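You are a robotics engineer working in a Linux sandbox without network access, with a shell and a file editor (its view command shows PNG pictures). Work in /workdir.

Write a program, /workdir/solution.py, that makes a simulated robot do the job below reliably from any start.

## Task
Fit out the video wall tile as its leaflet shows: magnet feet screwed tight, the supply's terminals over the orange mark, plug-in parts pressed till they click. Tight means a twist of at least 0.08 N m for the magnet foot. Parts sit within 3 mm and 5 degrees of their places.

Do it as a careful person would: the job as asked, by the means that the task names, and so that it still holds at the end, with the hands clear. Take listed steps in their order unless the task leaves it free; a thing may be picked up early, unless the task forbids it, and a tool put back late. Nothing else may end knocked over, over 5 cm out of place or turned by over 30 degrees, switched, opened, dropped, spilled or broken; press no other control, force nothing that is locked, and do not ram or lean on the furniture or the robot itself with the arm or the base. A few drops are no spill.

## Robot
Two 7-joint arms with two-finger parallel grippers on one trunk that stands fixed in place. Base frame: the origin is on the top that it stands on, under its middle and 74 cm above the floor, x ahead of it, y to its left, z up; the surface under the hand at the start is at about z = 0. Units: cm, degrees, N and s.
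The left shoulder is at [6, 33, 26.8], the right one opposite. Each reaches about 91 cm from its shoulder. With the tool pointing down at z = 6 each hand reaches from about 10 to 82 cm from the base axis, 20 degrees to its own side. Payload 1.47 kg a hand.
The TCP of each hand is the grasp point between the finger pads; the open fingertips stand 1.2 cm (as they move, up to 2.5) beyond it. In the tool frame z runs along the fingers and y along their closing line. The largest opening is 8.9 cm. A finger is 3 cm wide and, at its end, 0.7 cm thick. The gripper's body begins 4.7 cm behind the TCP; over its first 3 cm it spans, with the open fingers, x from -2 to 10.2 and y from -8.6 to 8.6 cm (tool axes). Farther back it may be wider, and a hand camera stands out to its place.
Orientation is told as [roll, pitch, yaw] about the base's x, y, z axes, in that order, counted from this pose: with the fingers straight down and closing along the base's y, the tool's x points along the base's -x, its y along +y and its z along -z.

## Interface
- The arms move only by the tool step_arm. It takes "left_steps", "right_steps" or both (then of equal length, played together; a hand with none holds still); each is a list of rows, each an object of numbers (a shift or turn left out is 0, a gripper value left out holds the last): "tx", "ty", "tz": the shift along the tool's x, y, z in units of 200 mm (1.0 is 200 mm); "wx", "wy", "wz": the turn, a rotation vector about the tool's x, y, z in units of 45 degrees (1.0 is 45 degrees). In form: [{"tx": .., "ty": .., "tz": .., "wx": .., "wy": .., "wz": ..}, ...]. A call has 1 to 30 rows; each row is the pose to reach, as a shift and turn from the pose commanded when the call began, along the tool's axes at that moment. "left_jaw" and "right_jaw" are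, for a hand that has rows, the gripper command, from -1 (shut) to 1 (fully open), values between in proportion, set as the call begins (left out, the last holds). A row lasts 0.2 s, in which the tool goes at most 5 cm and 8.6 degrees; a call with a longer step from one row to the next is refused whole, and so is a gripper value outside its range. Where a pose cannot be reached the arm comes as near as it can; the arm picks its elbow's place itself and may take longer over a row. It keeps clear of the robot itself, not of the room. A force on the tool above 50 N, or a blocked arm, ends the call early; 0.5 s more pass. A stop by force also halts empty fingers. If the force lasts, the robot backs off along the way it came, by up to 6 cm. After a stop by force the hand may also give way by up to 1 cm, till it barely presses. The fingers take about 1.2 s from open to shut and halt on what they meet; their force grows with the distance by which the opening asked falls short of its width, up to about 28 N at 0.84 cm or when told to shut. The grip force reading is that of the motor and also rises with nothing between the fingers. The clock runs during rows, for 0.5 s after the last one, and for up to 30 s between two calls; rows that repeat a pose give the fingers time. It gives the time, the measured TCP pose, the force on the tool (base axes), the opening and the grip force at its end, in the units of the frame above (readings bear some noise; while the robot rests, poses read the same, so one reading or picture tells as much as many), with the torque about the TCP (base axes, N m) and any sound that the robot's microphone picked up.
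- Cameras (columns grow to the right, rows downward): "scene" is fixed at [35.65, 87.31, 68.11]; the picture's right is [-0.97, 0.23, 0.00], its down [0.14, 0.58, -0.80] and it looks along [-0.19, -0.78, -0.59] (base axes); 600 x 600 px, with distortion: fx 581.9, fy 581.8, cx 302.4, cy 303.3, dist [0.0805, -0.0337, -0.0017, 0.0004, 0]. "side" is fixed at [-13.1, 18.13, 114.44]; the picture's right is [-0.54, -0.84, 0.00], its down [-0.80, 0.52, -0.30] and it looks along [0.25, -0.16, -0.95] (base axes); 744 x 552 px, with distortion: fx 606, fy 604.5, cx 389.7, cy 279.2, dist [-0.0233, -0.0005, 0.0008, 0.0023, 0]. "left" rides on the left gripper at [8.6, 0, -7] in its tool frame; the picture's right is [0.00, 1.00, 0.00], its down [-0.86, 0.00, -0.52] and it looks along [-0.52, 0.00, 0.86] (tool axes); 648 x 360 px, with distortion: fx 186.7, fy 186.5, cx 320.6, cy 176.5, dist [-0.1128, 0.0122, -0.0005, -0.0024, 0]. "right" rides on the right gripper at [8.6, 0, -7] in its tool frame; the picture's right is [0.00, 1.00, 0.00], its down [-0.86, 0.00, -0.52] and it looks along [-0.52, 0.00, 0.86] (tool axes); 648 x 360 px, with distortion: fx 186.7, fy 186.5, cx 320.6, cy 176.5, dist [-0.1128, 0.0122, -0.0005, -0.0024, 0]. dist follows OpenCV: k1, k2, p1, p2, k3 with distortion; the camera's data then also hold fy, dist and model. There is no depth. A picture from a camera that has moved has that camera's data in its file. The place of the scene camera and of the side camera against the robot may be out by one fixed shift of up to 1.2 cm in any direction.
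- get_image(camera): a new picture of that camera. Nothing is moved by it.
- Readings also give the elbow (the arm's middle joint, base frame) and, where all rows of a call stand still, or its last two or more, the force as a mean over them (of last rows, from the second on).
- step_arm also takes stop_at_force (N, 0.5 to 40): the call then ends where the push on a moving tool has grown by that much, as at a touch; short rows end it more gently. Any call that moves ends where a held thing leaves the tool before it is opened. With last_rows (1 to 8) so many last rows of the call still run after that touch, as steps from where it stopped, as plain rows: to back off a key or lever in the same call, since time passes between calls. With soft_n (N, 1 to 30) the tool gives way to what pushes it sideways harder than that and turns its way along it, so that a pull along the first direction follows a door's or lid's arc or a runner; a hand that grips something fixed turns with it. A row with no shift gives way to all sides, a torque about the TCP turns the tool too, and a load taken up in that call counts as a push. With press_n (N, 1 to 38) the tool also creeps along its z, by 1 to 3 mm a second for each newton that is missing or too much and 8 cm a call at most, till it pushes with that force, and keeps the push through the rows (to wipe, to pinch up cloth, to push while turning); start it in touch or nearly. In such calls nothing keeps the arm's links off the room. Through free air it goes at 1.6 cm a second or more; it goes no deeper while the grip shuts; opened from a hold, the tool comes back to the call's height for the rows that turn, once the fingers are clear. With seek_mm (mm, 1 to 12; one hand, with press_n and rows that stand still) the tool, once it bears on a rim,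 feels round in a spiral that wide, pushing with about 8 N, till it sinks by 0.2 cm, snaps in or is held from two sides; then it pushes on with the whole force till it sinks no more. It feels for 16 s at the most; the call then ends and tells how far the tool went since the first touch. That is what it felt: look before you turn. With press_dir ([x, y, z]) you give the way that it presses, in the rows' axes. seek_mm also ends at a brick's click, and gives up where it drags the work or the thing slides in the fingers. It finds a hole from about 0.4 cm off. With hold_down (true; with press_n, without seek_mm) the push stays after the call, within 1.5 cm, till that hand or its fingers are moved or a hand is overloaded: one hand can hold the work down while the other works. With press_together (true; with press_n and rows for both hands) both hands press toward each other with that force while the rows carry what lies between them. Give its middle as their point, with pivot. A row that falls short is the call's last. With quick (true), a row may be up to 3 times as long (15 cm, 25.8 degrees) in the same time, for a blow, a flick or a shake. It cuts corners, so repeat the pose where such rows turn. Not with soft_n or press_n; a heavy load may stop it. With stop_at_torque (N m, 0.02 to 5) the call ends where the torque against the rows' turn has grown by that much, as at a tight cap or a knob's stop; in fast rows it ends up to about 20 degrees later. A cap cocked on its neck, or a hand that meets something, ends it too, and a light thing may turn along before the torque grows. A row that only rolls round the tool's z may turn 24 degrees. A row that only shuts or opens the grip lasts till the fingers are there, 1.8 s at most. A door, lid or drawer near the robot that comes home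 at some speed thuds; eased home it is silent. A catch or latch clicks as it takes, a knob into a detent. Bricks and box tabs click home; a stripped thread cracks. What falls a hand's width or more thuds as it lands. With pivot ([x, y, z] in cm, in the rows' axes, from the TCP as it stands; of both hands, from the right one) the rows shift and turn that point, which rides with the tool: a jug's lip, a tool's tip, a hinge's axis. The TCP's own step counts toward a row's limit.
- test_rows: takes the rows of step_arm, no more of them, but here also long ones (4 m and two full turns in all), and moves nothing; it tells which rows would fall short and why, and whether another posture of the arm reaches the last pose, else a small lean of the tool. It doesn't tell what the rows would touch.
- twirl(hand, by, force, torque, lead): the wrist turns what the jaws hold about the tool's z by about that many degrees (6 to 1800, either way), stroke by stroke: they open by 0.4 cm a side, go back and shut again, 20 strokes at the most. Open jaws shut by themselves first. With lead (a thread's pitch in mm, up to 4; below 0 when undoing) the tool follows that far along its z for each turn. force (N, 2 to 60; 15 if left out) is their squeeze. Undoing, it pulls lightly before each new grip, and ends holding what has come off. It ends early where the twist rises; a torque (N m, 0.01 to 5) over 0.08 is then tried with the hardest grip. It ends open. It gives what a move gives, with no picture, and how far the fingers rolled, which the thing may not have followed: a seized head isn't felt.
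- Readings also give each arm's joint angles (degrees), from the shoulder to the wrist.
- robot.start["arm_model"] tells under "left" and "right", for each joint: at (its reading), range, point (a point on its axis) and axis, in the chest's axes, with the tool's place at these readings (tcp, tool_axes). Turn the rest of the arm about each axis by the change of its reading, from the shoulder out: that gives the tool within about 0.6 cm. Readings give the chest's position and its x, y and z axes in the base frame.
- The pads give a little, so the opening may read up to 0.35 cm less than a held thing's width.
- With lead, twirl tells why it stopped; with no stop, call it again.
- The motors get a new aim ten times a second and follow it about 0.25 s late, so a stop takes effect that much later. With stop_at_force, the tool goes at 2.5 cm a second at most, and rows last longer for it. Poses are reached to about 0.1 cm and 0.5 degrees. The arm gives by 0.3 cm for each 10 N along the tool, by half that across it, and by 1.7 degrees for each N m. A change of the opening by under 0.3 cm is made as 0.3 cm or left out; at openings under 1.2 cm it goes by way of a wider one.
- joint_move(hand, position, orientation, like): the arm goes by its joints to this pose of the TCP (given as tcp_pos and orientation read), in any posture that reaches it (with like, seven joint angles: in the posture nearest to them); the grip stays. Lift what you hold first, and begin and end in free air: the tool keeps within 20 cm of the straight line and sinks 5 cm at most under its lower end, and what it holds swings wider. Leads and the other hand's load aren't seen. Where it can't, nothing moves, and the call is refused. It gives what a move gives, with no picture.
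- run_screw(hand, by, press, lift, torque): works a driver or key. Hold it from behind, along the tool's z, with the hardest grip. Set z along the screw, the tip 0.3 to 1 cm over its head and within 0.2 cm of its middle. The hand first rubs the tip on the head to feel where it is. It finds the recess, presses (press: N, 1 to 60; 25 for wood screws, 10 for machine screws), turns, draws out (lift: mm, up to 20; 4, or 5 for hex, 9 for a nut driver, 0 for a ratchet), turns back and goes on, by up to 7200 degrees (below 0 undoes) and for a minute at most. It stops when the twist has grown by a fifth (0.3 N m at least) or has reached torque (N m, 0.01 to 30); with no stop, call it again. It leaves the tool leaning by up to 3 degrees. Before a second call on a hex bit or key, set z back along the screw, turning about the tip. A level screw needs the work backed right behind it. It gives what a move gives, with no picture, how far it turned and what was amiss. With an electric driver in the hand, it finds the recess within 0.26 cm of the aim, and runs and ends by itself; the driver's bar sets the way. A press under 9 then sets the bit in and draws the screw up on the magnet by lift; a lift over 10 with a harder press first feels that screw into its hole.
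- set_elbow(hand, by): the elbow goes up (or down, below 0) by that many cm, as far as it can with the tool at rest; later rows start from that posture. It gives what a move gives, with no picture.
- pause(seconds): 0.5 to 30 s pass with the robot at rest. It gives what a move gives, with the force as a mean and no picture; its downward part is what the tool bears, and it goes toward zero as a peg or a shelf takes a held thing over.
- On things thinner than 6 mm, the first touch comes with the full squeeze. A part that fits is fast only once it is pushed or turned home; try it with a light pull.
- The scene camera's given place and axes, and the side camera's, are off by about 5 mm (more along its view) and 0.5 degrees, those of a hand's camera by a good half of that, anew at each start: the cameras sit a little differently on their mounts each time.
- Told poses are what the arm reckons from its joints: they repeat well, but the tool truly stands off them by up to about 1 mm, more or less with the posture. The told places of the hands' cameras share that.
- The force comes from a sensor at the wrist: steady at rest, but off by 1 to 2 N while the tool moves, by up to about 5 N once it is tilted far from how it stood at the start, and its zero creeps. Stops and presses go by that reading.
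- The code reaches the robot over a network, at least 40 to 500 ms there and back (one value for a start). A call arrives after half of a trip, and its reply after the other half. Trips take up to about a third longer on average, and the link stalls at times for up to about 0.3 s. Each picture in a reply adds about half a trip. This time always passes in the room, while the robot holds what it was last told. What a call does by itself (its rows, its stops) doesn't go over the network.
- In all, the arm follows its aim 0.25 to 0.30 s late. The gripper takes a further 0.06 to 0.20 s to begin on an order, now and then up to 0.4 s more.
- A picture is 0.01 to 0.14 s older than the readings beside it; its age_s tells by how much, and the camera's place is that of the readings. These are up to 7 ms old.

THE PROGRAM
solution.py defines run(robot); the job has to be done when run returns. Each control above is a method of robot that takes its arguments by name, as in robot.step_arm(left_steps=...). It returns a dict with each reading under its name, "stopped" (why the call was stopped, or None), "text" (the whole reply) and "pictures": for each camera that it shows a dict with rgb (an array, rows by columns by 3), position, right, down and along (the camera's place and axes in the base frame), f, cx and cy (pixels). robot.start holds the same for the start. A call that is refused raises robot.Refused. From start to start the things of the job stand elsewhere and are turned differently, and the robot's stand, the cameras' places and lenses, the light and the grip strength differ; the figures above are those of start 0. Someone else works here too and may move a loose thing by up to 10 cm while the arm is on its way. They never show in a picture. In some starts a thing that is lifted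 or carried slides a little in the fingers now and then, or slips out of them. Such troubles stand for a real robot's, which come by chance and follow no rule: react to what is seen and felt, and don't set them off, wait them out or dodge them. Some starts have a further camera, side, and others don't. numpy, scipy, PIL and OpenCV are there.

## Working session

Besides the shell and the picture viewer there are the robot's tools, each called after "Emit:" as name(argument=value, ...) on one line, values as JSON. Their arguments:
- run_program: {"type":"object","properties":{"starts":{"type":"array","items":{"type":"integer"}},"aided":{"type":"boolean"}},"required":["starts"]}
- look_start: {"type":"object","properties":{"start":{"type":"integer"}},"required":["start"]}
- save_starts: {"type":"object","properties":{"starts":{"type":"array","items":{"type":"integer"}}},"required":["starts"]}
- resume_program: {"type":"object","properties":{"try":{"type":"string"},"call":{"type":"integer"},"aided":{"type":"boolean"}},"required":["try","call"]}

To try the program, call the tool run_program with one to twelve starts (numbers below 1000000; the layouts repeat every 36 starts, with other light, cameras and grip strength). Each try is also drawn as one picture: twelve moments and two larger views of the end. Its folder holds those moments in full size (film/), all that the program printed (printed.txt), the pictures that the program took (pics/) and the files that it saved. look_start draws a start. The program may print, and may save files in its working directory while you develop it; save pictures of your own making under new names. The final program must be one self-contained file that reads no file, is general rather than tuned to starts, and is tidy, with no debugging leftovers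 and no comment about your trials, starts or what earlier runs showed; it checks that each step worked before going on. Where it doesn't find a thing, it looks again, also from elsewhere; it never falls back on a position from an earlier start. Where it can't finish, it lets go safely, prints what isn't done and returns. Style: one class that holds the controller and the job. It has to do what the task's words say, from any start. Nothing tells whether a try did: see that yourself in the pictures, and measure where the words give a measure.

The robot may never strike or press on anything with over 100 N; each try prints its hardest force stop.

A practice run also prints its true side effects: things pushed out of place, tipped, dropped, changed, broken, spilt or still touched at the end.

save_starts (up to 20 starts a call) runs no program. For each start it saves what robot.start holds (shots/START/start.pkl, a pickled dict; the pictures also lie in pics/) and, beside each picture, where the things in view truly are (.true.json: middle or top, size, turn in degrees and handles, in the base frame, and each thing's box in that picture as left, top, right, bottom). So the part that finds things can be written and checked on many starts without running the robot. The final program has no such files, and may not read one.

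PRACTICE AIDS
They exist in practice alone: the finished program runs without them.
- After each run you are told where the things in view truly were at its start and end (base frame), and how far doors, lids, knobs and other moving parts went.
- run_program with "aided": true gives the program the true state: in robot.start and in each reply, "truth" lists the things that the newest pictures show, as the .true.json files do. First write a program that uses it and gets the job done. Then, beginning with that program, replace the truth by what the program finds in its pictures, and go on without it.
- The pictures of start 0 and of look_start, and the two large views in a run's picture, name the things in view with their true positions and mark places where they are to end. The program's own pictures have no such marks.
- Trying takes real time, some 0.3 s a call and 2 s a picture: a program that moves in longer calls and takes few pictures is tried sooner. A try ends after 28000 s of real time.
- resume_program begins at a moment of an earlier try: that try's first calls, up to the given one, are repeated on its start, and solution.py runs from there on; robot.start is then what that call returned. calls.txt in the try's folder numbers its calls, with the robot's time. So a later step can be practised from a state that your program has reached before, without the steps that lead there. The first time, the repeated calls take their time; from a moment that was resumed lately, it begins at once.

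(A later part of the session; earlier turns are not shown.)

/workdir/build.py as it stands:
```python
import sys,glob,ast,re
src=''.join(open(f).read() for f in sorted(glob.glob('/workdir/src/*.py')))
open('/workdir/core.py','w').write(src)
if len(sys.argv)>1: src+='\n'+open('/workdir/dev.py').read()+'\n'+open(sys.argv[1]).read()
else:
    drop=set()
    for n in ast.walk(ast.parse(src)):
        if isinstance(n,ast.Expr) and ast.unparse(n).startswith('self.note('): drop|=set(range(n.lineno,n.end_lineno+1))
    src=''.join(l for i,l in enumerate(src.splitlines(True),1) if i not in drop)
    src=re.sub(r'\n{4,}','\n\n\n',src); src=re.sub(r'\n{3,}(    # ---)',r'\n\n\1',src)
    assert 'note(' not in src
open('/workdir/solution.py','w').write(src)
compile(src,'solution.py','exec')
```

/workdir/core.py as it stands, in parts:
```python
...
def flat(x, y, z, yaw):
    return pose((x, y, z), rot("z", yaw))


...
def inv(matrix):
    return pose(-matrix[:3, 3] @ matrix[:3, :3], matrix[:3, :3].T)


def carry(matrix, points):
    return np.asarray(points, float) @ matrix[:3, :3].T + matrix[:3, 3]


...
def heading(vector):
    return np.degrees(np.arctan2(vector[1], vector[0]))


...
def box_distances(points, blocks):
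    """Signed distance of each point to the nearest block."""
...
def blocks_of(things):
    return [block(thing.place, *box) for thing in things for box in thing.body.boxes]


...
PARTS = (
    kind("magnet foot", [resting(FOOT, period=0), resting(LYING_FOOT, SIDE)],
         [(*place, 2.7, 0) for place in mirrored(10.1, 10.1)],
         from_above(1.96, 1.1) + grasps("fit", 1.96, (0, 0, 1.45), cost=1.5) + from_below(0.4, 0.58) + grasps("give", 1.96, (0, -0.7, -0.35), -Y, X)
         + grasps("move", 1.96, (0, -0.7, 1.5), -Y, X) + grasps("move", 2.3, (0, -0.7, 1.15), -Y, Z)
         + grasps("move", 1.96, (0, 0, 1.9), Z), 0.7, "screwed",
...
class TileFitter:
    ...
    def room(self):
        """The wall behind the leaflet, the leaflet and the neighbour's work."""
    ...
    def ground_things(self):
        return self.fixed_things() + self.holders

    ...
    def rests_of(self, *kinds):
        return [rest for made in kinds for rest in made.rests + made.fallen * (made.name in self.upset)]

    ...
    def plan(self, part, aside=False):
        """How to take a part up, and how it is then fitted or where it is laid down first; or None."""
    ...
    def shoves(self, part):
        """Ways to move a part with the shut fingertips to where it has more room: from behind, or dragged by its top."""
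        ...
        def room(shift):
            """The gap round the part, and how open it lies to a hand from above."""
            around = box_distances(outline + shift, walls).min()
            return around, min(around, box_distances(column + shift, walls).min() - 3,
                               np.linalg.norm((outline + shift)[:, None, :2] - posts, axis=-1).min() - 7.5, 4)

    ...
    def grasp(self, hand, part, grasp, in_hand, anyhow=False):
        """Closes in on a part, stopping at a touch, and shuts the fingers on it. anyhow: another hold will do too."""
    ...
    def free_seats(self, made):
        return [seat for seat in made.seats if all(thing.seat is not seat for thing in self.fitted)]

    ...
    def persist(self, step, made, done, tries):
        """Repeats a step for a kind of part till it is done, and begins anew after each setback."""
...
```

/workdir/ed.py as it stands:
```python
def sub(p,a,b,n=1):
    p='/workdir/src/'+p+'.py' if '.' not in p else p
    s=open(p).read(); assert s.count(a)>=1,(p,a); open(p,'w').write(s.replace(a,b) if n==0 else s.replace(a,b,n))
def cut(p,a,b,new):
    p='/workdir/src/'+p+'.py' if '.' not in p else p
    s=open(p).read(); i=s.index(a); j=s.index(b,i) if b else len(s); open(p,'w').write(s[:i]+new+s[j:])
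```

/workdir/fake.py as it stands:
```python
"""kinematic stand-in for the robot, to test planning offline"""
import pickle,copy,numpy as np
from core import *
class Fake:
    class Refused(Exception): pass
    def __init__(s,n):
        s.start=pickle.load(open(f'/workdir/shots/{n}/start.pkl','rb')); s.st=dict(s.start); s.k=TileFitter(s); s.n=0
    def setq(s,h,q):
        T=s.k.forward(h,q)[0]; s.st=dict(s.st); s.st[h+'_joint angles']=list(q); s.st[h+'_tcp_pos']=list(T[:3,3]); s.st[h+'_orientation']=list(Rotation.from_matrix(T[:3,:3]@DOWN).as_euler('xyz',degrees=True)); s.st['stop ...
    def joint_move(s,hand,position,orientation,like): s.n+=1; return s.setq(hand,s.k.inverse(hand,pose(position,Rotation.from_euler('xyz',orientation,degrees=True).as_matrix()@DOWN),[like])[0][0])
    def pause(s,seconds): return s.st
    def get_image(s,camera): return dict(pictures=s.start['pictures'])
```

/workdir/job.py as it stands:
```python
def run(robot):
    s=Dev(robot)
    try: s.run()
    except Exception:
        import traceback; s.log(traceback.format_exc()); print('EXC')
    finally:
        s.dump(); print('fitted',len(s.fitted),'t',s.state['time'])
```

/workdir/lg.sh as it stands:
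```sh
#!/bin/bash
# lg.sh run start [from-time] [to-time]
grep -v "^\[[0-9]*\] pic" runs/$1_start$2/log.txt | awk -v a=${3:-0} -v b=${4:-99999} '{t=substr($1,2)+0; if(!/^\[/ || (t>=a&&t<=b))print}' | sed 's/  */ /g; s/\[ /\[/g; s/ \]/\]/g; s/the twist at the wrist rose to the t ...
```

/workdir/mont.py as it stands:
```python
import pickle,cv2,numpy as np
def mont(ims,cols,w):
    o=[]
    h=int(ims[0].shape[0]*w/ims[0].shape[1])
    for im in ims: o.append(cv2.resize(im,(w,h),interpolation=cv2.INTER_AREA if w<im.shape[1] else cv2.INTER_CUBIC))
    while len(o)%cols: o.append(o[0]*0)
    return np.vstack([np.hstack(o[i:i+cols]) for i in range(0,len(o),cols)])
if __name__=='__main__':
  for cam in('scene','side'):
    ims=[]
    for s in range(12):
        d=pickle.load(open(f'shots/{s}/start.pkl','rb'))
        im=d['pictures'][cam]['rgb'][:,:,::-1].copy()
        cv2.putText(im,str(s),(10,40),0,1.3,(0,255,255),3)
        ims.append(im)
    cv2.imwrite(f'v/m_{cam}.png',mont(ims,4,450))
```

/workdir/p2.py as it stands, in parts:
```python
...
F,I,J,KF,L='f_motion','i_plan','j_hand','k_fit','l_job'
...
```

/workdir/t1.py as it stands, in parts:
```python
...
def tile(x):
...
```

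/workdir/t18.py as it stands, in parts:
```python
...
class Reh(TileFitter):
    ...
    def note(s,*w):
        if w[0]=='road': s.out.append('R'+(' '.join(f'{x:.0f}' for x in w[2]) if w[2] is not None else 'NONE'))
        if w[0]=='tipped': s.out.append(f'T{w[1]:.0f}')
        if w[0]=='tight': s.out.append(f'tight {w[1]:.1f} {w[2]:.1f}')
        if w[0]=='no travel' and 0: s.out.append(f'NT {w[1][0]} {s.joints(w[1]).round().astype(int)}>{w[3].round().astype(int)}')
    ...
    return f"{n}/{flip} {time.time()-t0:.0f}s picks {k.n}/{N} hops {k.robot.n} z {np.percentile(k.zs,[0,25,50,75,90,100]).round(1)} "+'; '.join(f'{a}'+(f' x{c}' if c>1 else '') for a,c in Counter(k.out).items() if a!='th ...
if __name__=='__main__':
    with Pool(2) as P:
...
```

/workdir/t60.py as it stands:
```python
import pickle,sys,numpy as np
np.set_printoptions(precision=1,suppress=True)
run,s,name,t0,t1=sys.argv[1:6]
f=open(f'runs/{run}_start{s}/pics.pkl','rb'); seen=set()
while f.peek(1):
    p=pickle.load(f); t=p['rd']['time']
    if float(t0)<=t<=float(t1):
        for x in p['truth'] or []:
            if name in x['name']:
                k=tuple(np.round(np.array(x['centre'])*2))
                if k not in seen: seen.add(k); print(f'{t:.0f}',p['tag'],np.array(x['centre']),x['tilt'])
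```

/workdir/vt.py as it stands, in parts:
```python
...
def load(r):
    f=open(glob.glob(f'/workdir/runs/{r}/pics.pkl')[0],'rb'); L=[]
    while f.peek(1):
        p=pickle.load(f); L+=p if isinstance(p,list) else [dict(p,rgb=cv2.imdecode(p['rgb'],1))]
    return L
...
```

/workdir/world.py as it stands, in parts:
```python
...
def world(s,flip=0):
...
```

```bash
cd /workdir; for s in 0 1 3 5 9 13; do echo "== $s"; grep -E "DROP|LOST|SUNK|GAVEUP|fitted|Error|tipped.*stopp|road.*None" runs/066_start$s/log.txt | sed 's/  */ /g; s/magnet foot/foot/; s/array//g' | cut -c1-130; done; tail -12 runs/066_start5/log.txt
```

```text
== 0
[148] foot fitted
[275] foot fitted
[394] foot fitted
[434] DROP foot [29.8 18.2 11.8] tilt 60 -> ([31.1, 19.8, 1.0], 90) 
[568] DROP foot [32.4 2.4 7.8] tilt 60 -> ([30.1, 3.5, 3.4], 90) TILE
[880] foot fitted
== 1
[114] DROP foot [29.2 15.3 7.1] tilt 60 -> ([29.0, 11.9, 1.2], 180) 
[187] DROP foot [25.7 10.5 4.9] tilt 157 -> ([23.8, 10.8, 2.3], 90) 
[397] foot fitted
[478] DROP foot [ 41.3 -11.5 7.7] tilt 60 -> ([46.7, -14.3, 1.2], 180) 
[756] DROP foot [26.4 -7.2 8.7] tilt 60 -> ([25.5, -8.9, 1.0], 90) 
[866] LOST in joint_move [([24.11, 5.22, 9.56]), ([23.02, 62.44, 38.76])] None None
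[997] foot fitted
[1078] DROP foot [ 10.8 -14.2 11.4] tilt 60 -> ([14.8, -12.6, 1.2], 180) 
[1143] DROP foot [ 14. -12.5 6.1] tilt 160 -> ([14.5, -12.1, 1.2], 180) 
[1524] foot fitted
[1839] GAVEUP foot
== 3
[115] DROP foot [13.1 19.2 8.9] tilt 60 -> ([9.6, 26.7, 1.0], 90) 
[262] foot fitted
[306] DROP foot [ 24.4 -10.6 9.3] tilt 60 -> ([18.3, -21.9, 1.0], 90) 
[408] DROP foot [29.3 -2.8 8.2] tilt 60 -> ([24.2, -0.9, 1.0], 90) 
[590] foot fitted
[722] foot fitted
[1190] DROP foot [41.2 14.3 9. ] tilt 60 -> ([57.0, 21.6, 1.2], 180) 
[1241] DROP foot [50.1 22.4 5. ] tilt 163 -> ([50.1, 23.1, 1.2], 180) 
[1354] foot fitted
== 5
[164] foot fitted
[244] DROP foot [ 22.3 -13.6 9.8] tilt 60 -> ([18.5, 2.2, 1.2], 180) 
[520] DROP foot [37.5 21.9 12.1] tilt 60 -> ([45.7, 17.0, 1.0], 90) 
[660] foot fitted
[704] DROP foot [17.6 2.9 4. ] tilt 147 -> ([19.9, 3.3, 1.0], 90) 
[822] foot fitted
[1304] DROP foot [48.4 11. 6.3] tilt 54 -> ([44.6, 24.6, -1.5], 1) 
[1304] SUNK foot
[1730] GAVEUP foot
 s.skip(made,'GAVEUP')
 s.log(why,made.name); s.fitted.append(Record(kind=made,body=made.body,place=pose((0,0,-300)),seat=s.free_seats(made)[0])); s.due=
IndexError: list index out of range
== 9
[112] DROP foot [ 41.5 -23.1 7.4] tilt 60 -> ([42.1, -17.7, 1.0], 90) 
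[203] DROP foot [ 31.4 -17.8 7.7] tilt 60 -> ([27.7, -17.6, 1.2], 180) 
[514] foot fitted
[565] DROP foot [ 14.6 -14.8 7.2] tilt 60 -> ([11.7, -16.2, 1.2], 180) 
[612] DROP foot [ 15.9 -15.7 5.5] tilt 170 -> ([15.9, -15.0, 1.2], 180) 
[735] foot fitted
[782] DROP foot [ 21. -38.3 9.6] tilt 60 -> ([28.8, -36.8, 3.4], 90) TILE
[919] DROP foot [18.5 -3.1 5.2] tilt 168 -> ([18.4, -3.2, 1.2], 180) 
[1125] foot fitted
[1313] DROP foot [ 45. -28.6 15.5] tilt 60 -> ([46.5, -39.8, 1.0], 90) 
[1658] GAVEUP foot
== 13
[122] DROP foot [ 21. -17.3 7.7] tilt 60 -> ([12.4, -11.7, 1.0], 90) 
[270] DROP foot [ 51.1 -10.7 11.2] tilt 60 -> ([50.0, -11.5, 1.0], 90) 
[440] foot fitted
[482] DROP foot [50.6 -6.2 6.8] tilt 60 -> ([50.9, -3.3, 1.2], 180) 
[574] DROP foot [ 51.8 -23.6 9.2] tilt 60 -> ([52.0, -21.5, 0.9], 41) 
[792] foot fitted
[879] foot fitted
[1502] GAVEUP foot
[1730] Traceback (most recent call last):
  File "solution.py", line 2201, in run
    try: s.run()
         ~~~~~^^
  File "solution.py", line 2196, in run
    s.skip(made,'GAVEUP')
    ~~~~~~^^^^^^^^^^^^^^^
  File "solution.py", line 2177, in skip
    s.log(why,made.name); s.fitted.append(Record(kind=made,body=made.body,place=pose((0,0,-300)),seat=s.free_seats(made)[0])); s.due=s.DROPS; s.setbacks=0
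                                                                                                      ~~~~~~~~~~~~~~~~~~^^^
IndexError: list index out of range
```

```bash
cd /workdir && ./lg.sh 066 9 1313 1660 | cut -c1-130 | head -60; ./lg.sh 066 13 879 1510 | cut -c1-130 | head -70
```

```text
[1313] DROP foot [45. -28.6 15.5] tilt 60 -> ([46.5, -39.8, 1.0], 90) 
[1313] foot: dropped
[1313] -- foot
[1329] traced [45.8 -39.9 1. 1.6] [40.6 -42.3 6.1 0.63]
[1329] foot: it had to be searched for
[1329] -- foot
[1351] measured 1 [46.5 -39.84 0.96] [1.69 1.68 1.46] 90.0
[1351] shove right push [0. 3. 0.] 6.32 [0.71 -0. -0.71]
[1371] shoved [-0.02 1.74 0.38]
[1372] foot: the fingers had no room to take it
[1375] -- foot
[1416] foot: it had to be searched for
[1416] -- foot
[1455] measured 0 [40.41 -44.16 2.37] [0.49 0.41 0.41] TILTED 18.88
[1455] foot: it is not where it was thought to be
[1455] -- foot
[1468] measured 1 [39.34 -20.92 3.85] [0.74 0.74 0.7] 90.0
[1475] measured 1 [39.9 -21.39 3.12] [0.55 0.55 0.54] TILTED 88.53
[1475] foot: it is not where it was thought to be
[1475] -- foot
[1488] measured 3 [45.32 -10.35 0.99] [0.54 0.52 0.51] 42.0
[1488] foot: it is not where it was thought to be
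[1488] -- foot
[1500] measured 3 [45.55 -1.47 0.99] [0.58 0.54 0.54] 42.0
[1500] foot: it is not where it was thought to be
[1500] -- foot
[1510] measured 1 [22.26 5.12 0.98] [0.79 0.79 0.74] 90.0
[1515] measured 3 [22.41 5.19 0.87] [0.78 0.78 0.75] TILTED 82.76
[1515] foot: it is not where it was thought to be
[1515] -- foot
[1540] traced [45. -39.3 1. 1.4] [23.3 -25.3 6. 0.62]
[1540] foot: it had to be searched for
[1540] -- foot
[1559] measured 1 [46.51 -39.34 0.95] [1.66 1.65 1.48] 90.0
[1559] shove left push [-0. -2. 0.] 8.24 [-0. -0.37 -0.93]
[1581] > step_arm l stop_at_force=3 tcp [45.86 -36.27 3.62] F [-1.3 -0.3 0.1] mean None M [0.08 -0.16 0.04] w 0.0 | {'left hand ou
[1582] > step_arm l stop_at_force=8 tcp [45.66 -36.36 3.71] F [-1.3 0. -0.1] mean None M [0.04 -0.17 0.04] w 0.0 | {'left hand out
[1583] shoved [-0.19 0.16 0.44]
[1585] foot: the fingers had no room to take it
[1585] -- foot
[1601] measured 1 [46.49 -39.3 1.01] [1.7 1.7 1.48] 90.0
[1601] shove right push [-0. -2. 0.] 7.11 [0. 0.37 -0.93]
[1621] shoved [0.01 -1.32 0.37]
[1623] foot: the fingers had no room to take it
[1623] -- foot
[1634] measured 1 [46.56 -39.93 0.98] [1.6 1.6 1.4] 90.0
[1634] shove right drag [0. 3. 0.] 8.7 [-0. -0.37 -0.93]
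[1656] shoved [-0.12 2.76 0.19]
[1658] foot: the fingers had no room to take it
[1658] GAVEUP foot
[879] foot fitted
[879] -- foot
[890] measured 3 [51.98 -23.07 0.99] [1.41 1.4 1.4] 42.0
[890] shove left push [-0. -3. 0.] 4.65 [0.71 -0. -0.71]
[917] shoved [-0.07 -2.67 0.44]
[918] foot: the fingers had no room to take it
[921] -- foot
[935] measured 3 [52.04 -24.89 0.99] [1.27 0.98 0.92] 42.0
[941] measured 3 [52.04 -24.85 0.99] [1.31 1.22 1.03] 42.0
[941] shove left push [-0. -3. 0.] 4.18 [0. 0. -1.]
[962] > step_arm l stop_at_force=8 tcp [51.3 -23.62 3.68] F [0.2 0.5 2.6] mean None M [0.07 0.05 0.] w 0.0 | {'left hand out of re
[963] shoved [-0.09 -1.18 0.37]
[964] foot: the fingers had no room to take it
[964] -- foot
[978] measured 1 [51.79 -25.93 0.98] [1.34 1.33 1.27] 90.0
[985] measured 1 [51.79 -25.91 0.98] [1.33 1.17 0.96] 90.0
[985] shove left push [-0. -3. 0.] 3.38 [0.37 -0. -0.93]
[1008] shoved [0.07 -2.8 0.47]
[1010] foot: the fingers had no room to take it
[1012] -- foot
[1025] measured 1 [51.88 -27.33 0.98] [1.38 1.24 1.18] 90.0
[1025] shove left push [-0. -3. 0.] 4.48 [0.71 -0. -0.71]
[1048] shoved [0.01 -2.69 0.31]
[1050] foot: the fingers had no room to take it
[1052] -- foot
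[1066] measured 1 [51.81 -29.2 0.99] [1.31 1.29 1.23] 90.0
[1073] measured 1 [51.84 -29.17 0.98] [1.24 1.1 1.06] 90.0
[1073] shove right push [-0. -3. 0.] 5.2 [0.71 -0. -0.71]
[1106] shoved [-0.05 -2.67 0.31]
[1108] foot: the fingers had no room to take it
[1111] -- foot
[1117] traced [51.9 -30.9 1. 1.44] [28.1 -20.7 5.8 0.44]
[1117] foot: it had to be searched for
[1117] -- foot
[1129] measured 1 [52.08 -31.02 0.98] [1.09 1.05 1.03] 90.0
[1140] measured 1 [51.96 -30.96 0.98] [1.01 0.95 0.94] 90.0
[1140] shove left push [-0. -3. 0.] 5.71 [0.71 -0. -0.71]
[1176] shoved [-0.07 -2.64 0.41]
[1178] foot: the fingers had no room to take it
[1180] -- foot
[1195] measured 1 [52.16 -32.77 0.98] [1.09 1.07 1.03] 90.0
[1201] measured 1 [51.88 -33.45 0.98] [1.08 1.02 1.01] 90.0
[1201] shove right push [-0. -3. 0.] 6.84 [0.71 -0. -0.71]
[1236] shoved [-0.03 -2.65 0.31]
[1238] foot: the fingers had no room to take it
[1240] -- foot
[1253] measured 1 [51.71 -34.31 0.98] [1.41 1.3 1.14] 90.0
[1253] shove right push [0. 3. 0.] 5.59 [0.71 -0. -0.71]
[1274] shoved [-0.07 2.7 0.32]
[1275] foot: the fingers had no room to take it
[1278] -- foot
[1291] measured 1 [51.88 -32.55 0.98] [1.19 0.98 0.97] 90.0
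[1300] measured 1 [51.77 -32.52 0.98] [1.29 1.02 0.94] 90.0
[1300] shove left push [-0. -3. 0.] 5.19 [0.37 -0. -0.93]
[1327] > step_arm l stop_at_force=8 tcp [51.01 -29.78 3.83] F [-0.1 -0.1 -0.2] mean None M [0.02 -0.03 0.02] w 0.0 | {'left hand o
[1329] shoved [-0.2 0.13 0.27]
[1330] foot: the fingers had no room to take it
[1333] -- foot
[1346] measured 1 [51.85 -32.5 0.8] [1.25 1.18 1.11] 90.0
[1355] measured 1 [51.85 -32.5 0.79] [1.32 1.24 1.24] 90.0
[1355] shove left drag [0. 3. 0.] 9.42 [0.71 -0. -0.71]
[1386] shoved [0.01 2.73 0.28]
[1387] foot: the fingers had no room to take it
[1390] -- foot
[1428] foot: it had to be searched for
[1428] -- foot
[1467] measured 0 [28.54 -42.26 1.15] [0.55 0.52 0.51] 0.0
[1467] foot: it is not where it was thought to be
[1467] -- foot
[1481] measured 3 [37.31 -9.14 0.93] [0.73 0.65 0.62] TILTED 69.48
```

```bash
cd /workdir && ./lg.sh 066 1 1524 1660 | cut -c1-130 | head -24; echo; ./lg.sh 066 5 1140 1420 | cut -c1-130 | head -60; cat st.py; python3 t60.py 066 5 "magnet foot" 0 1800
```

```text
[1524] foot fitted
[1524] -- foot
[1535] measured 1 [66. -43.98 0.98] [1.06 1.06 1.02] 90.0
[1535] measured 1 [66. -43.98 0.98] [1.06 1.06 1.02] 90.0
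[1535] foot: the fingers have no room to take it or to push it
[1535] -- foot
[1542] measured 1 [66.41 -44.15 1.52] [1.03 1.02 1.] TILTED 111.98
[1542] measured 1 [66.41 -44.15 1.52] [1.03 1.02 1.] TILTED 111.98
[1542] foot: it is not where it was thought to be
[1542] -- foot
[1554] measured 1 [38.03 -36.84 4.79] [0.32 0.27 0.25] 90.0
[1554] foot: it is not where it was thought to be
[1554] -- foot
[1567] measured 3 [29.23 -36.71 2.76] [0.42 0.42 0.39] 42.0
[1567] foot: it is not where it was thought to be
[1567] -- foot
[1579] measured 2 [49.25 -45.12 1.19] [0.5 0.5 0.47] TILTED 156.44
[1579] foot: it is not where it was thought to be
[1579] -- foot

[1145] shoved [3.78 6.64 0.41]
[1147] foot: the fingers had no room to take it
[1147] -- foot
[1157] measured 2 [9.1 1.51 1.15] [1.19 1.05 1.03] 180.0
[1163] measured 1 [8.89 1.84 0.92] [1.24 1.23 1.23] TILTED 89.63
[1192] take right move 2.3 3.8 [0.13 1.99] 0.69 0.61 4.26
[1205] road 4 [80. 82. 90.]
[1218] -- foot
[1228] measured 1 [16.29 -5.72 0.98] [1.52 1.38 1.25] 90.0
[1251] take left give 1.96 3.46 [0.05 0.43] 0.7 0.52 0.28
[1265] road 9 [89. 86. 83. 78. 73. 60. 60. 60.]
[1283] TRUE left [-0.07 -0.05 0.] tilt 60 60.1
[1286] TRUE left [-0.08 -0.06 0.01] tilt 60 60.1
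[1286] meet [0.16 1.2] [-0.07 -0.1 -0.1] 2.67 [46.79 16.95 10.34]
[1299] road 9 [54. 60. 60. 60. 60. 60. 60. 60. 60. 60. 0.]
[1304] DROP foot [48.4 11. 6.3] tilt 54 -> ([44.6, 24.6, -1.5], 1) 
[1304] SUNK foot
[1304] foot: dropped
[1304] -- foot
[1318] measured 1 [34.3 -58.1 2.02] [0.82 0.79 0.78] TILTED 105.43
[1325] measured 1 [34.42 -58.08 2.36] [0.63 0.62 0.6] TILTED 108.53
[1325] foot: it is not where it was thought to be
[1325] -- foot
[1342] measured 0 [26.37 -8.87 4.13] [0.34 0.29 0.27] 0.0
[1342] foot: it is not where it was thought to be
[1342] -- foot
[1342] foot: no camera gets a view of it
[1342] -- foot
[1358] measured 0 [47.46 3.64 1.38] [0.43 0.4 0.4] 0.0
[1358] foot: it is not where it was thought to be
[1358] -- foot
[1404] foot: it had to be searched for
[1404] -- foot
 File "solution.py", line 2201, in run
 try: s.run()
 ~~~~~^^
 File "solution.py", line 2196, in run
 s.skip(made,'GAVEUP')
 ~~~~~~^^^^^^^^^^^^^^^
 File "solution.py", line 2177, in skip
 s.log(why,made.name); s.fitted.append(Record(kind=made,body=made.body,place=pose((0,0,-300)),seat=s.free_seats(made)[0])); s.due=
 ~~~~~~~~~~~~~~~~~~^^^
IndexError: list index out of range

from vt import *
from fake import Fake
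import io
REG=[o for k in PARTS+HOLDERS for o in [k,k.body,*k.rests,*k.fallen,*[r.body for r in k.rests+k.fallen],*k.seats,*k.grasps]]
def state(run,start,t):
    k=TileFitter(Fake(start%36)); L=pickle.load(open(f'/workdir/runs/{run}_start{start}/states.pkl','rb')); t,tag,b=min(L,key=lambda e:abs(e[0]-t))
    U=pickle.Unpickler(io.BytesIO(b)); U.persistent_load=lambda i:REG[i-1]; d=U.load(); d.pop('cameras'); vars(k).update(d); k.note=print; return k
8 find_tile [16.1 14.   1.2] 0
8 find_tile [30.  21.6  1.2] 0
8 find_tile [13.3 -5.6  1.2] 0
8 find_tile [ 17.2 -11.9   1.2] 0
131 sight [26.5 -8.9  7.4] 0
179 examine [26.3 -9.   4.2] 0
205 examine [18.5  2.2  1.2] 180
244 drop [ 0.6 -6.1  1. ] 90
338 examine [ 1.1 -5.7  1. ] 90
393 survey [ 2.  -5.4  1. ] 90
520 drop [45.7 17.   1. ] 90
592 hand_over [38.   1.   9.6] 60
628 sight [ 26.3 -29.1   7.4] 2
666 examine [ 26.3 -29.1   4.2] 0
704 drop [19.9  3.3  1. ] 90
762 hand_over [45.1  7.5  9.6] 60
789 sight [46.6 -9.   7.1] 2
841 examine [46.5 -8.9  4.2] 0
945 examine [ 3.  -4.9  1. ] 90
990 examine [ 4.3 -3.9  1. ] 90
1153 examine [8.9 1.8 1. ] 90
1222 examine [16.2 -5.7  1. ] 90
1283 hand_over [45.3 15.2  9.6] 60
1304 drop [44.6 24.6 -1.5] 1
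1312 examine [45.6 24.5 -1.5] 0
1318 examine [46.7 24.2 -1.5] 0
1325 examine [47.2 23.9 -1.9] 1
1335 examine [48.8 23.3 -1.5] 0
1342 examine [50.  22.6 -1.5] 0
1352 examine [51.7 21.6 -1.5] 0
1358 examine [52.2 21.8 -1.5] 0
1366 survey [53.4 20.8 -1.5] 0
1369 survey [53.5 20.7 -1.1] 5
1372 survey [53.3 20.7 -1.4] 1
1376 survey [53.1 20.5 -1.4] 1
1384 survey [53.1 20.  -1.5] 0
1388 survey [53.6 19.5 -1.5] 0
1397 survey [54.3 18.5 -1.5] 0
1401 survey [54.8 18.  -1.5] 0
1404 survey [55.1 17.5 -1.5] 0
1439 examine [56.8 13.9 -1.5] 0
1445 examine [57.2 12.9 -1.5] 0
1452 examine [57.6 11.8 -1.5] 0
1457 examine [63.2 13.6  1. ] 90
```

```bash
cd /workdir && cat > t75.py <<'E'
import glob,pickle,numpy as np
np.set_printoptions(precision=0,suppress=True)
for f in sorted(glob.glob('runs/0[3-6]*/pics.pkl')):
    P=[]; g=open(f,'rb')
    while g.peek(1):
        p=pickle.load(g); P+=[(q['rd']['time'],[np.array(x['centre']) for x in q['truth'] or [] if 'magnet foot' in x['name']]) for q in (p if isinstance(p,list) else [p])]
    S=[(t,c) for t,T in P for c in T if -5<c[2]<0]
    if not S: continue
    eps=[[S[0]]]
    for s in S[1:]:
        for e in eps:
            if np.linalg.norm(s[1]-e[-1][1])<3+.2*(s[0]-e[-1][0]) and s[0]-e[-1][0]<200: e.append(s); break
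        else: eps.append([s])
    for e in eps:
        t1,c1=e[-1]
        before=[c for t,T in P if t<=t1 for c in T if c[2]>0]
        new=[(t,c) for t,T in P if t>t1 for c in T if (c[2]<-5 or 0<c[2]<2.5) and not any(np.linalg.norm(c-b)<1 for b in before)][:1]
        print(f[5:18],f'{e[0][0]:.0f}-{t1:.0f} of {P[-1][0]:.0f}',e[0][1][:2],c1[:2],'then',[(round(t),c) for t,c in new])
E
python3 t75.py
```

```text
035_start38/p 180-223 of 1767 [12. -2.] [ 7. -5.] then [(397, array([-122.,  -94.,  -73.]))]
035_start51/p 508-546 of 1702 [37.  2.] [33. -2.] then [(552, array([32., -8.,  0.]))]
035_start51/p 1498-1702 of 1702 [35. -6.] [35. -6.] then []
041_start51/p 445-888 of 1250 [12.  3.] [ 14. -60.] then [(1054, array([31.,  7.,  1.]))]
041_start51/p 922-926 of 1250 [ 14. -46.] [ 14. -44.] then [(1054, array([31.,  7.,  1.]))]
041_start51/p 954-954 of 1250 [ 14. -33.] [ 14. -33.] then [(1054, array([31.,  7.,  1.]))]
041_start51/p 999-1009 of 1250 [ 14. -14.] [ 14. -10.] then [(1054, array([31.,  7.,  1.]))]
041_start51/p 1026-1026 of 1250 [14. -3.] [14. -3.] then [(1054, array([31.,  7.,  1.]))]
041_start51/p 1054-1250 of 1250 [14.  8.] [16. 36.] then []
041_start51/p 1105-1206 of 1250 [15. 29.] [15. 51.] then []
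041_start57/p 143-185 of 1010 [53. 29.] [50. 30.] then [(210, array([46., 50.,  1.]))]
041_start57/p 210-225 of 1010 [44. 44.] [45. 46.] then [(297, array([-139.,   67.,  -73.]))]
041_start80/p 145-213 of 1043 [23.  3.] [27. 12.] then [(275, array([24., 21.,  1.]))]
042_start40/p 821-1481 of 1750 [24.  8.] [18. 13.] then [(1530, array([19.,  6.,  1.]))]
042_start51/p 878-2002 of 2002 [20. 29.] [14. 21.] then []
043_start45/p 318-1293 of 3787 [ 42. -19.] [ 18. -48.] then [(3708, array([31., -5.,  1.]))]
043_start45/p 336-471 of 3787 [ 28. -45.] [ 18. -48.] then [(755, array([50.,  4.,  1.]))]
043_start45/p 352-370 of 3787 [ 18. -48.] [ 18. -48.] then [(755, array([50.,  4.,  1.]))]
043_start45/p 1578-3787 of 3787 [ 18. -48.] [ 18. -48.] then []
043_start81/p 122-225 of 4006 [ 42. -19.] [ 36. -14.] then [(238, array([ 34., -15.,   1.]))]
043_start99/p 126-4094 of 4692 [16. -6.] [21.  0.] then []
045_start122/ 800-849 of 2904 [44. 14.] [49. 17.] then [(875, array([58., 28.,  1.]))]
046_start1/pi 96-123 of 167 [26. 17.] [25. 20.] then [(155, array([12., -3.,  1.]))]
046_start1/pi 155-167 of 167 [  7. -12.] [  6. -12.] then []
046_start37/p 92-154 of 154 [26. 17.] [27. 20.] then []
046_start43/p 177-183 of 183 [32. 33.] [31. 34.] then []
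047_start0/pi 842-1399 of 1399 [ 9. 10.] [ 9. 46.] then []
047_start0/pi 1025-1399 of 1399 [10. 10.] [16.  9.] then []
047_start3/pi 114-329 of 2354 [12.  8.] [-2. 27.] then [(364, array([-46., -66., -73.]))]
047_start38/p 1228-2025 of 2025 [16. -6.] [21. 11.] then []
047_start38/p 1480-1609 of 2025 [ 8. 20.] [3. 5.] then [(1613, array([  5., -26., -73.]))]
053_start142/ 551-1117 of 1691 [36.  7.] [ 56. -20.] then [(1150, array([ 53., -19.,   1.]))]
060_start146/ 977-1174 of 1741 [16. -7.] [ 12. -27.] then [(1181, array([-106.,  -91.,  -73.]))]
060_start148/ 886-941 of 2441 [31.  9.] [25.  9.] then [(946, array([19., 10.,  2.]))]
062_start146/ 970-972 of 972 [16. -6.] [16. -6.] then []
064_start146/ 961-1054 of 1054 [18. -2.] [14. -9.] then []
066_start5/pi 1304-1452 of 1694 [45. 25.] [58. 12.] then [(1457, array([63., 14.,  1.]))]
```

```bash
cd /workdir && sed -i "s|self.note(\"road\", len(road), chain and np.degrees(np.arccos((self.forward(hand, nodes\[chain\]) @ part.in_hand)\[:, 2, 2\].clip(-1, 1))).round())|self.note(\"road\", len(road), chain and np.degrees(np.arccos((self.forward(hand, nodes[chain]) @ part.in_hand)[:, 2, 2].clip(-1, 1))).round(), chain and (self.forward(hand, nodes[chain]) @ part.in_hand)[:, 2, 3].round(), (self.forward(hand, road) @ part.in_hand)[:, 2, 3].round())|" src/f_motion.py && grep -c "chain and (self" src/f_motion.py && python3 - <<'E'
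from ed import *
sub('t18.py',"""s.out.append('R'+(' '.join(f'{x:.0f}' for x in w[2]) if w[2] is not None else 'NONE'))""","""s.out.append('\\n R '+(' '.join(f'{x:.0f}/{z:.0f}' for x,z in zip(w[2],w[3])) if w[2] is not None else 'NONE')+' | '+' '.join(f'{x:.0f}' for x in w[4]))""")
sub('t18.py',"    k.run()\n","    (k.run() if len(sys.argv)<3 else k.persist(k.advance,PARTS[0],lambda _:not k.free_seats(PARTS[0]),9))\n")
E
python3 build.py job.py; export OMP_NUM_THREADS=1 OPENBLAS_NUM_THREADS=1; time python3 t18.py "[(n,0) for n in (0,1,3,5,9,13)]" feet 2>&1 | cut -c1-300
```

```text
1
0/0 8s picks 4/15 hops 50 z [ 5.3  6.5  7.5 10.  12.4 14.2] T60 x4; 
 R 60/15 60/14 60/13 60/13 60/12 60/11 60/11 40/6 0/9 | 12 13 12 11 11 10 9 9 5; 
 R 60/9 60/8 60/7 60/7 60/7 40/6 0/9 | 8 7 6 5 5 5 5; 
 R 60/6 60/7 60/7 60/7 0/9 | 4 4 5 5 5; 
 R 60/8 60/9 60/8 60/7 60/7 60/7 0/9 | 3 6 7 6 5 5 5
1/0 12s picks 4/15 hops 75 z [ 3.2  6.2  6.8  9.9 14.2 17.5] T60 x4; 
 R 60/7 60/7 60/7 40/6 0/9 | 6 5 5 5; 
 R 60/7 60/7 60/7 0/9 | 6 5 5 5; 
 R 60/12 59/4 60/6 60/6 60/8 60/10 60/10 60/10 60/15 44/14 60/18 60/18 60/17 60/7 40/6 0/9 | 10 10 4 4 4 6 8 8 8 13 14 16 16 15 5 5; 
 R 60/5 60/5 60/6 60/7 60/7 60/7 60/7 40/6 60/11 40/10 0/9 | 4 4 3 4 5 5 5 5 5 9 9
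3/0 8s picks 4/15 hops 49 z [4.5 5.8 6.5 9.  9.8 9.8] T60 x3; 
 R 60/5 60/5 60/5 60/7 60/7 60/7 0/9 | 4 3 3 3 5 5 5; 
 R 60/10 60/7 60/7 40/6 0/9 | 9 8 5 5 5; T40; 
 R 60/10 24/6 18/5 11/5 5/5 0/8 | 9 8 6 5 5 5 5; 
 R 60/10 60/8 60/7 60/7 40/6 0/9 | 8 8 6 5 5 5 5
5/0 5s picks 4/15 hops 49 z [ 4.7  6.3  6.7  7.2  9.8 10.3] T60 x4; 
 R 60/8 60/7 60/7 60/7 0/9 | 7 6 5 5 5; 
 R 60/5 60/6 60/5 60/7 60/7 40/6 0/9 | 4 3 4 3 5 5 5; 
 R 60/11 60/8 60/7 60/7 60/7 40/6 0/9 | 9 9 6 5 5 5 5; 
 R 60/7 60/7 60/7 60/7 60/7 40/6 0/9 | 6 5 5 5 5 5 5 5
9/0 13s picks 4/15 hops 58 z [ 3.2  6.5  6.9  9.2 18.5 19.1] T60 x3; 
 R 36/8 0/8 | 10 8 7; 
 R 60/9 60/6 60/7 60/7 0/8 | 7 7 4 5 5 5; 
 R 86/4 71/7 60/9 | 4 4 7 7; 
 R 60/6 60/7 60/7 60/7 60/7 60/7 60/7 60/7 0/9 | 4 4 5 5 5 5 5 5 5; magnet foot fit 6.1; 
 R 54/4 60/5 60/17 60/19 60/20 60/19 60/19 60/13 60/7 60/7 0/9 | 5 4 3 15 17 18 17 17 11 5 5
13/0 4s picks 4/15 hops 56 z [ 4.2  6.5  7.  10.5 26.5 38. ] T60 x4; 
 R 60/5 60/6 60/7 60/7 60/7 40/6 0/9 | 4 3 4 5 5 5 5; 
 R 60/9 60/8 60/7 60/7 20/6 0/9 | 7 7 6 5 5 5; 
 R 60/8 60/8 60/7 60/7 60/7 60/7 60/7 0/9 | 6 6 6 5 5 5 5 5; magnet foot fit 5.7; 
 R 60/8 60/5 60/22 60/27 40/26 60/28 60/28 60/27 60/12 60/7 20/6 0/9 | 7 6 3 20 25 26 26 25 10 5 5 5
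real	0m30.518s
user	0m48.817s
sys	0m2.058s
```

```bash
cd /workdir && cat > t76.py <<'E'
"""share of fallen small parts in the gutter (and elsewhere round the tile) that can be taken"""
from vt import *
from world import *
from multiprocessing import Pool
def one(a):
    n,ki=a; k=world(n,0); k.note=lambda *w:0; made=PARTS[ki]; k.upset.append(made.name); R=np.random.default_rng(n); out=[]
    k.fitted=[Record(body=kd.body,place=k.tile@st,seat=st) for kd in PARTS[:ki] for st in kd.seats]+[Record(body=made.body,place=k.tile@st,seat=st) for st in made.seats[1:]]
    k.loose=[p for p in k.loose if p.kind is not made and PARTS.index(p.kind)>ki] if 0 else [p for p in k.loose if any(p.kind is o for o in PARTS[ki+1:])]
    solid=k.room()[:2]+blocks_of(k.ground_things())
    for ri,rest in enumerate(k.rests_of(made)):
        if ki==0 and ri==0: continue
        for rep in range(2):
            for _ in range(3000):
                P=k.tile@flat(R.uniform(14,16),R.uniform(-14,14),0,R.uniform(0,360))@rest.pose
                if box_distances(carry(P,rest.body.points)+(0,0,.0),solid).min()>-.02: break
            else: continue
            p=Record(kind=made,rest=rest,body=rest.body,place=P,tilted=False,like=1); t=time.time(); pl=k.plan(p); L=inv(k.tile)@P
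            s=''
            if not pl:
                o=k.shoves(p); s=f'shove {o[0].shift.round()[:2]} {o[0].way.grasp.use} {o[0].cost:.0f}' if o else 'NOTHING'
            out.append(f"r{ri} y{L[1,3]:.0f} a{heading(L[:3,2])%180:.0f}: "+(f'{pl.way.grasp.use}{pl.way.grasp.width} {pl.way.cost:.0f}' if pl else s)+f' {time.time()-t:.0f}s')
    return f'{n} {made.name}: '+' | '.join(out)
if __name__=='__main__':
    with Pool(2) as P:
        for r in P.imap(one,eval(sys.argv[1])): print(r,flush=True)
E
export OMP_NUM_THREADS=1 OPENBLAS_NUM_THREADS=1; time python3 t76.py "[(n,0) for n in (0,1,3,5,9,13)]" 2>&1 | cut -c1-400
```

```text
0 magnet foot: r1 y11 a90: shove [-0. -1.] push 4 1s | r1 y5 a88: shove [0. 3.] push 4 1s | r2 y7 a166: give0.4 4 0s | r2 y9 a136: shove [-0. -3.] drag 5 1s | r3 y-3 a105: shove [0. 3.] push 5 1s | r3 y-12 a51: shove [0. 5.] push 3 1s
1 magnet foot: r1 y-12 a134: shove [-0. -3.] push 3 1s | r1 y-7 a138: shove [-0. -8.] drag 5 1s | r2 y8 a16: shove [0. 7.] push 2 1s | r2 y4 a47: give0.4 2 2s | r3 y1 a96: shove [-0. -3.] push 2 2s | r3 y13 a13: shove [-2.  4.] drag 1 3s
3 magnet foot: r1 y2 a176: shove [0. 3.] push 3 1s | r1 y4 a79: shove [0. 3.] push 3 1s | r2 y-12 a160: shove [0. 5.] push 2 2s | r2 y6 a109: give0.4 10 2s | r3 y-9 a88: shove [-0. -6.] push 2 2s | r3 y-3 a57: shove [-0. -3.] push 3 2s
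5 magnet foot: r1 y-15 a61: shove [-0. -3.] push 4 2s | r1 y-2 a150: shove [-0. -3.] push 3 1s | r2 y3 a175: give0.4 3 0s | r2 y5 a161: give0.4 4 0s | r3 y5 a103: shove [0. 8.] push 5 1s | r3 y1 a87: shove [0. 3.] push 3 1s
9 magnet foot: r1 y0 a115: shove [-0. -3.] push 3 1s | r1 y0 a96: shove [-0. -3.] push 3 2s | r2 y2 a168: shove [-0. -3.] push 3 1s | r2 y-0 a36: give0.4 11 1s | r3 y8 a43: shove [0. 6.] push 2 1s | r3 y4 a175: shove [-0. -3.] push 4 1s
13 magnet foot: r1 y3 a109: shove [-0. -3.] push 4 1s | r1 y13 a70: shove [-0. -6.] push 3 1s | r2 y4 a148: give0.4 11 1s | r2 y-2 a91: give0.4 12 1s | r3 y-2 a77: shove [-0. -3.] push 5 1s | r3 y-1 a19: shove [-0. -3.] push 4 1s
real	0m23.479s
user	0m42.117s
sys	0m1.846s
```

```bash
cd /workdir && ./lg.sh 066 1 478 760 | cut -c1-130 | grep -v "\-\- foot"| head -40;  ./lg.sh 066 1 1580 1860 | cut -c1-130 | grep -v "\-\- foot"| head -40; python3 t60.py 066 1 "magnet foot" 470 1900 | grep -E "\[ ?4[5-9]"
```

```text
[478] DROP foot [41.3 -11.5 7.7] tilt 60 -> ([46.7, -14.3, 1.2], 180) 
[478] foot: dropped
[499] traced [46.6 -14.5 1.2 1.53]
[499] foot: it had to be searched for
[511] measured 1 [47.31 -14.19 1.09] [1.05 1.03 1.03] TILTED 114.39
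[519] measured 2 [46.73 -14.33 0.95] [1.12 1.1 1.08] 180.0
[519] shove left drag [-0. -3. 0.] 6.93 [0. 0. -1.]
[547] shoved [-0.09 -2.62 0.2]
[548] foot: the fingers had no room to take it
[563] measured 1 [46.91 -16.52 0.98] [1.34 1.01 0.99] 90.0
[569] measured 1 [46.88 -16.49 0.98] [1.25 1.25 1.22] 90.0
[569] shove left push [0. 2. 0.] 6.45 [0.71 -0. -0.71]
[593] shoved [0.01 1.73 0.44]
[594] foot: the fingers had no room to take it
[640] foot: it had to be searched for
[693] measured 0 [-0.09 -10.52 1.15] [1.35 1.17 1.16] 0.0
[717] take right fit 1.96 3.46 [0.05 0.] 0.83 0.79 2.69
[727] tipped 40.06 None
[731] road 12 [60. 60. 60. 60. 60. 45. 60. 40. 40. 60. 60. 60. 60. 60. 0.]
[756] DROP foot [26.4 -7.2 8.7] tilt 60 -> ([25.5, -8.9, 1.0], 90) 
[756] foot: dropped
[1663] traced [45.2 -16. 1. 0.95] [46.4 -64.9 1. 0.73]
[1663] foot: it had to be searched for
[1673] measured 1 [46.24 -16.15 1.31] [0.68 0.67 0.65] TILTED 83.77
[1673] foot: it is not where it was thought to be
[1694] measured 1 [45.91 -64.57 0.98] [0.7 0.66 0.61] 90.0
[1699] measured 1 [45.95 -64.58 0.98] [0.69 0.68 0.66] 90.0
[1699] foot: it is not where it was thought to be
[1699] foot: no camera gets a view of it
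[1711] measured 1 [23.76 -41.96 0.96] [0.73 0.73 0.73] TILTED 102.79
[1718] measured 1 [23.49 -41.52 2.06] [0.76 0.76 0.76] TILTED 97.9
[1718] foot: it is not where it was thought to be
[1727] measured 0 [49.81 -44.45 1.43] [0.72 0.7 0.68] TILTED 22.67
[1727] measured 0 [49.81 -44.45 1.43] [0.72 0.7 0.68] TILTED 22.67
[1727] foot: it is not where it was thought to be
[1767] foot: it had to be searched for
[1806] measured 3 [33.12 -45.62 3.03] [0.47 0.46 0.46] TILTED 75.7
[1806] foot: it is not where it was thought to be
[1817] measured 1 [41. -11.3 2.82] [0.7 0.43 0.37] TILTED 87.89
[1817] foot: it is not where it was thought to be
[1839] measured 3 [1.13 -5.62 0.99] [0.43 0.4 0.4] 42.0
[1839] foot: it is not where it was thought to be
[1839] GAVEUP foot
[1839] sidestep left 3.39 1.63
478 drop [ 46.7 -14.3   1.2] 180
555 examine [ 46.8 -16.4   1. ] 90grep: warning: stray \ before -
grep: warning: stray \ before -
```

```bash
cd /workdir && cat > t77.py <<'E'
import pickle,sys,numpy as np,cv2
from core import *
run,s=sys.argv[1:3]; pt=np.array(eval(sys.argv[3]),float); ts=[float(x) for x in sys.argv[4:]]
f=open(f'runs/{run}_start{s}/pics.pkl','rb'); P=[]
while f.peek(1): P.append(pickle.load(f))
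out=[]
for t in ts:
    p=min(P,key=lambda p:abs(p['rd']['time']-t)); im=cv2.imdecode(p['rgb'],1)[...,::-1]
    d=pt-p['position']; c=np.array([d@p['right'],d@p['down'],d@p['along']])
    u=cv2.projectPoints(c[None],np.zeros(3),np.zeros(3),np.array([[p['f'],0,p['cx']],[0,p['fy'],p['cy']],[0,0,1]]),np.array(p['dist']))[0][0,0]
    x,y=int(np.clip(u[0]-50,0,548)),int(np.clip(u[1]-50,0,260)); out.append(cv2.resize(im[y:y+100,x:x+100],None,fx=4,fy=4,interpolation=cv2.INTER_CUBIC)); print(p['rd']['time'],p['tag'],np.round(d,0))
cv2.imwrite('v/a.png',np.hstack(out))
E
python3 t77.py 066 1 "(46.8,-16.4,1)" 563 569 1673 1661
```

```text
562.8 examine [ 11.   0. -13.]
568.9 examine [  9.   5. -13.]
1673.2 examine [  7.   9. -13.]
1662.8 see_again [ 42. -28. -29.]
```

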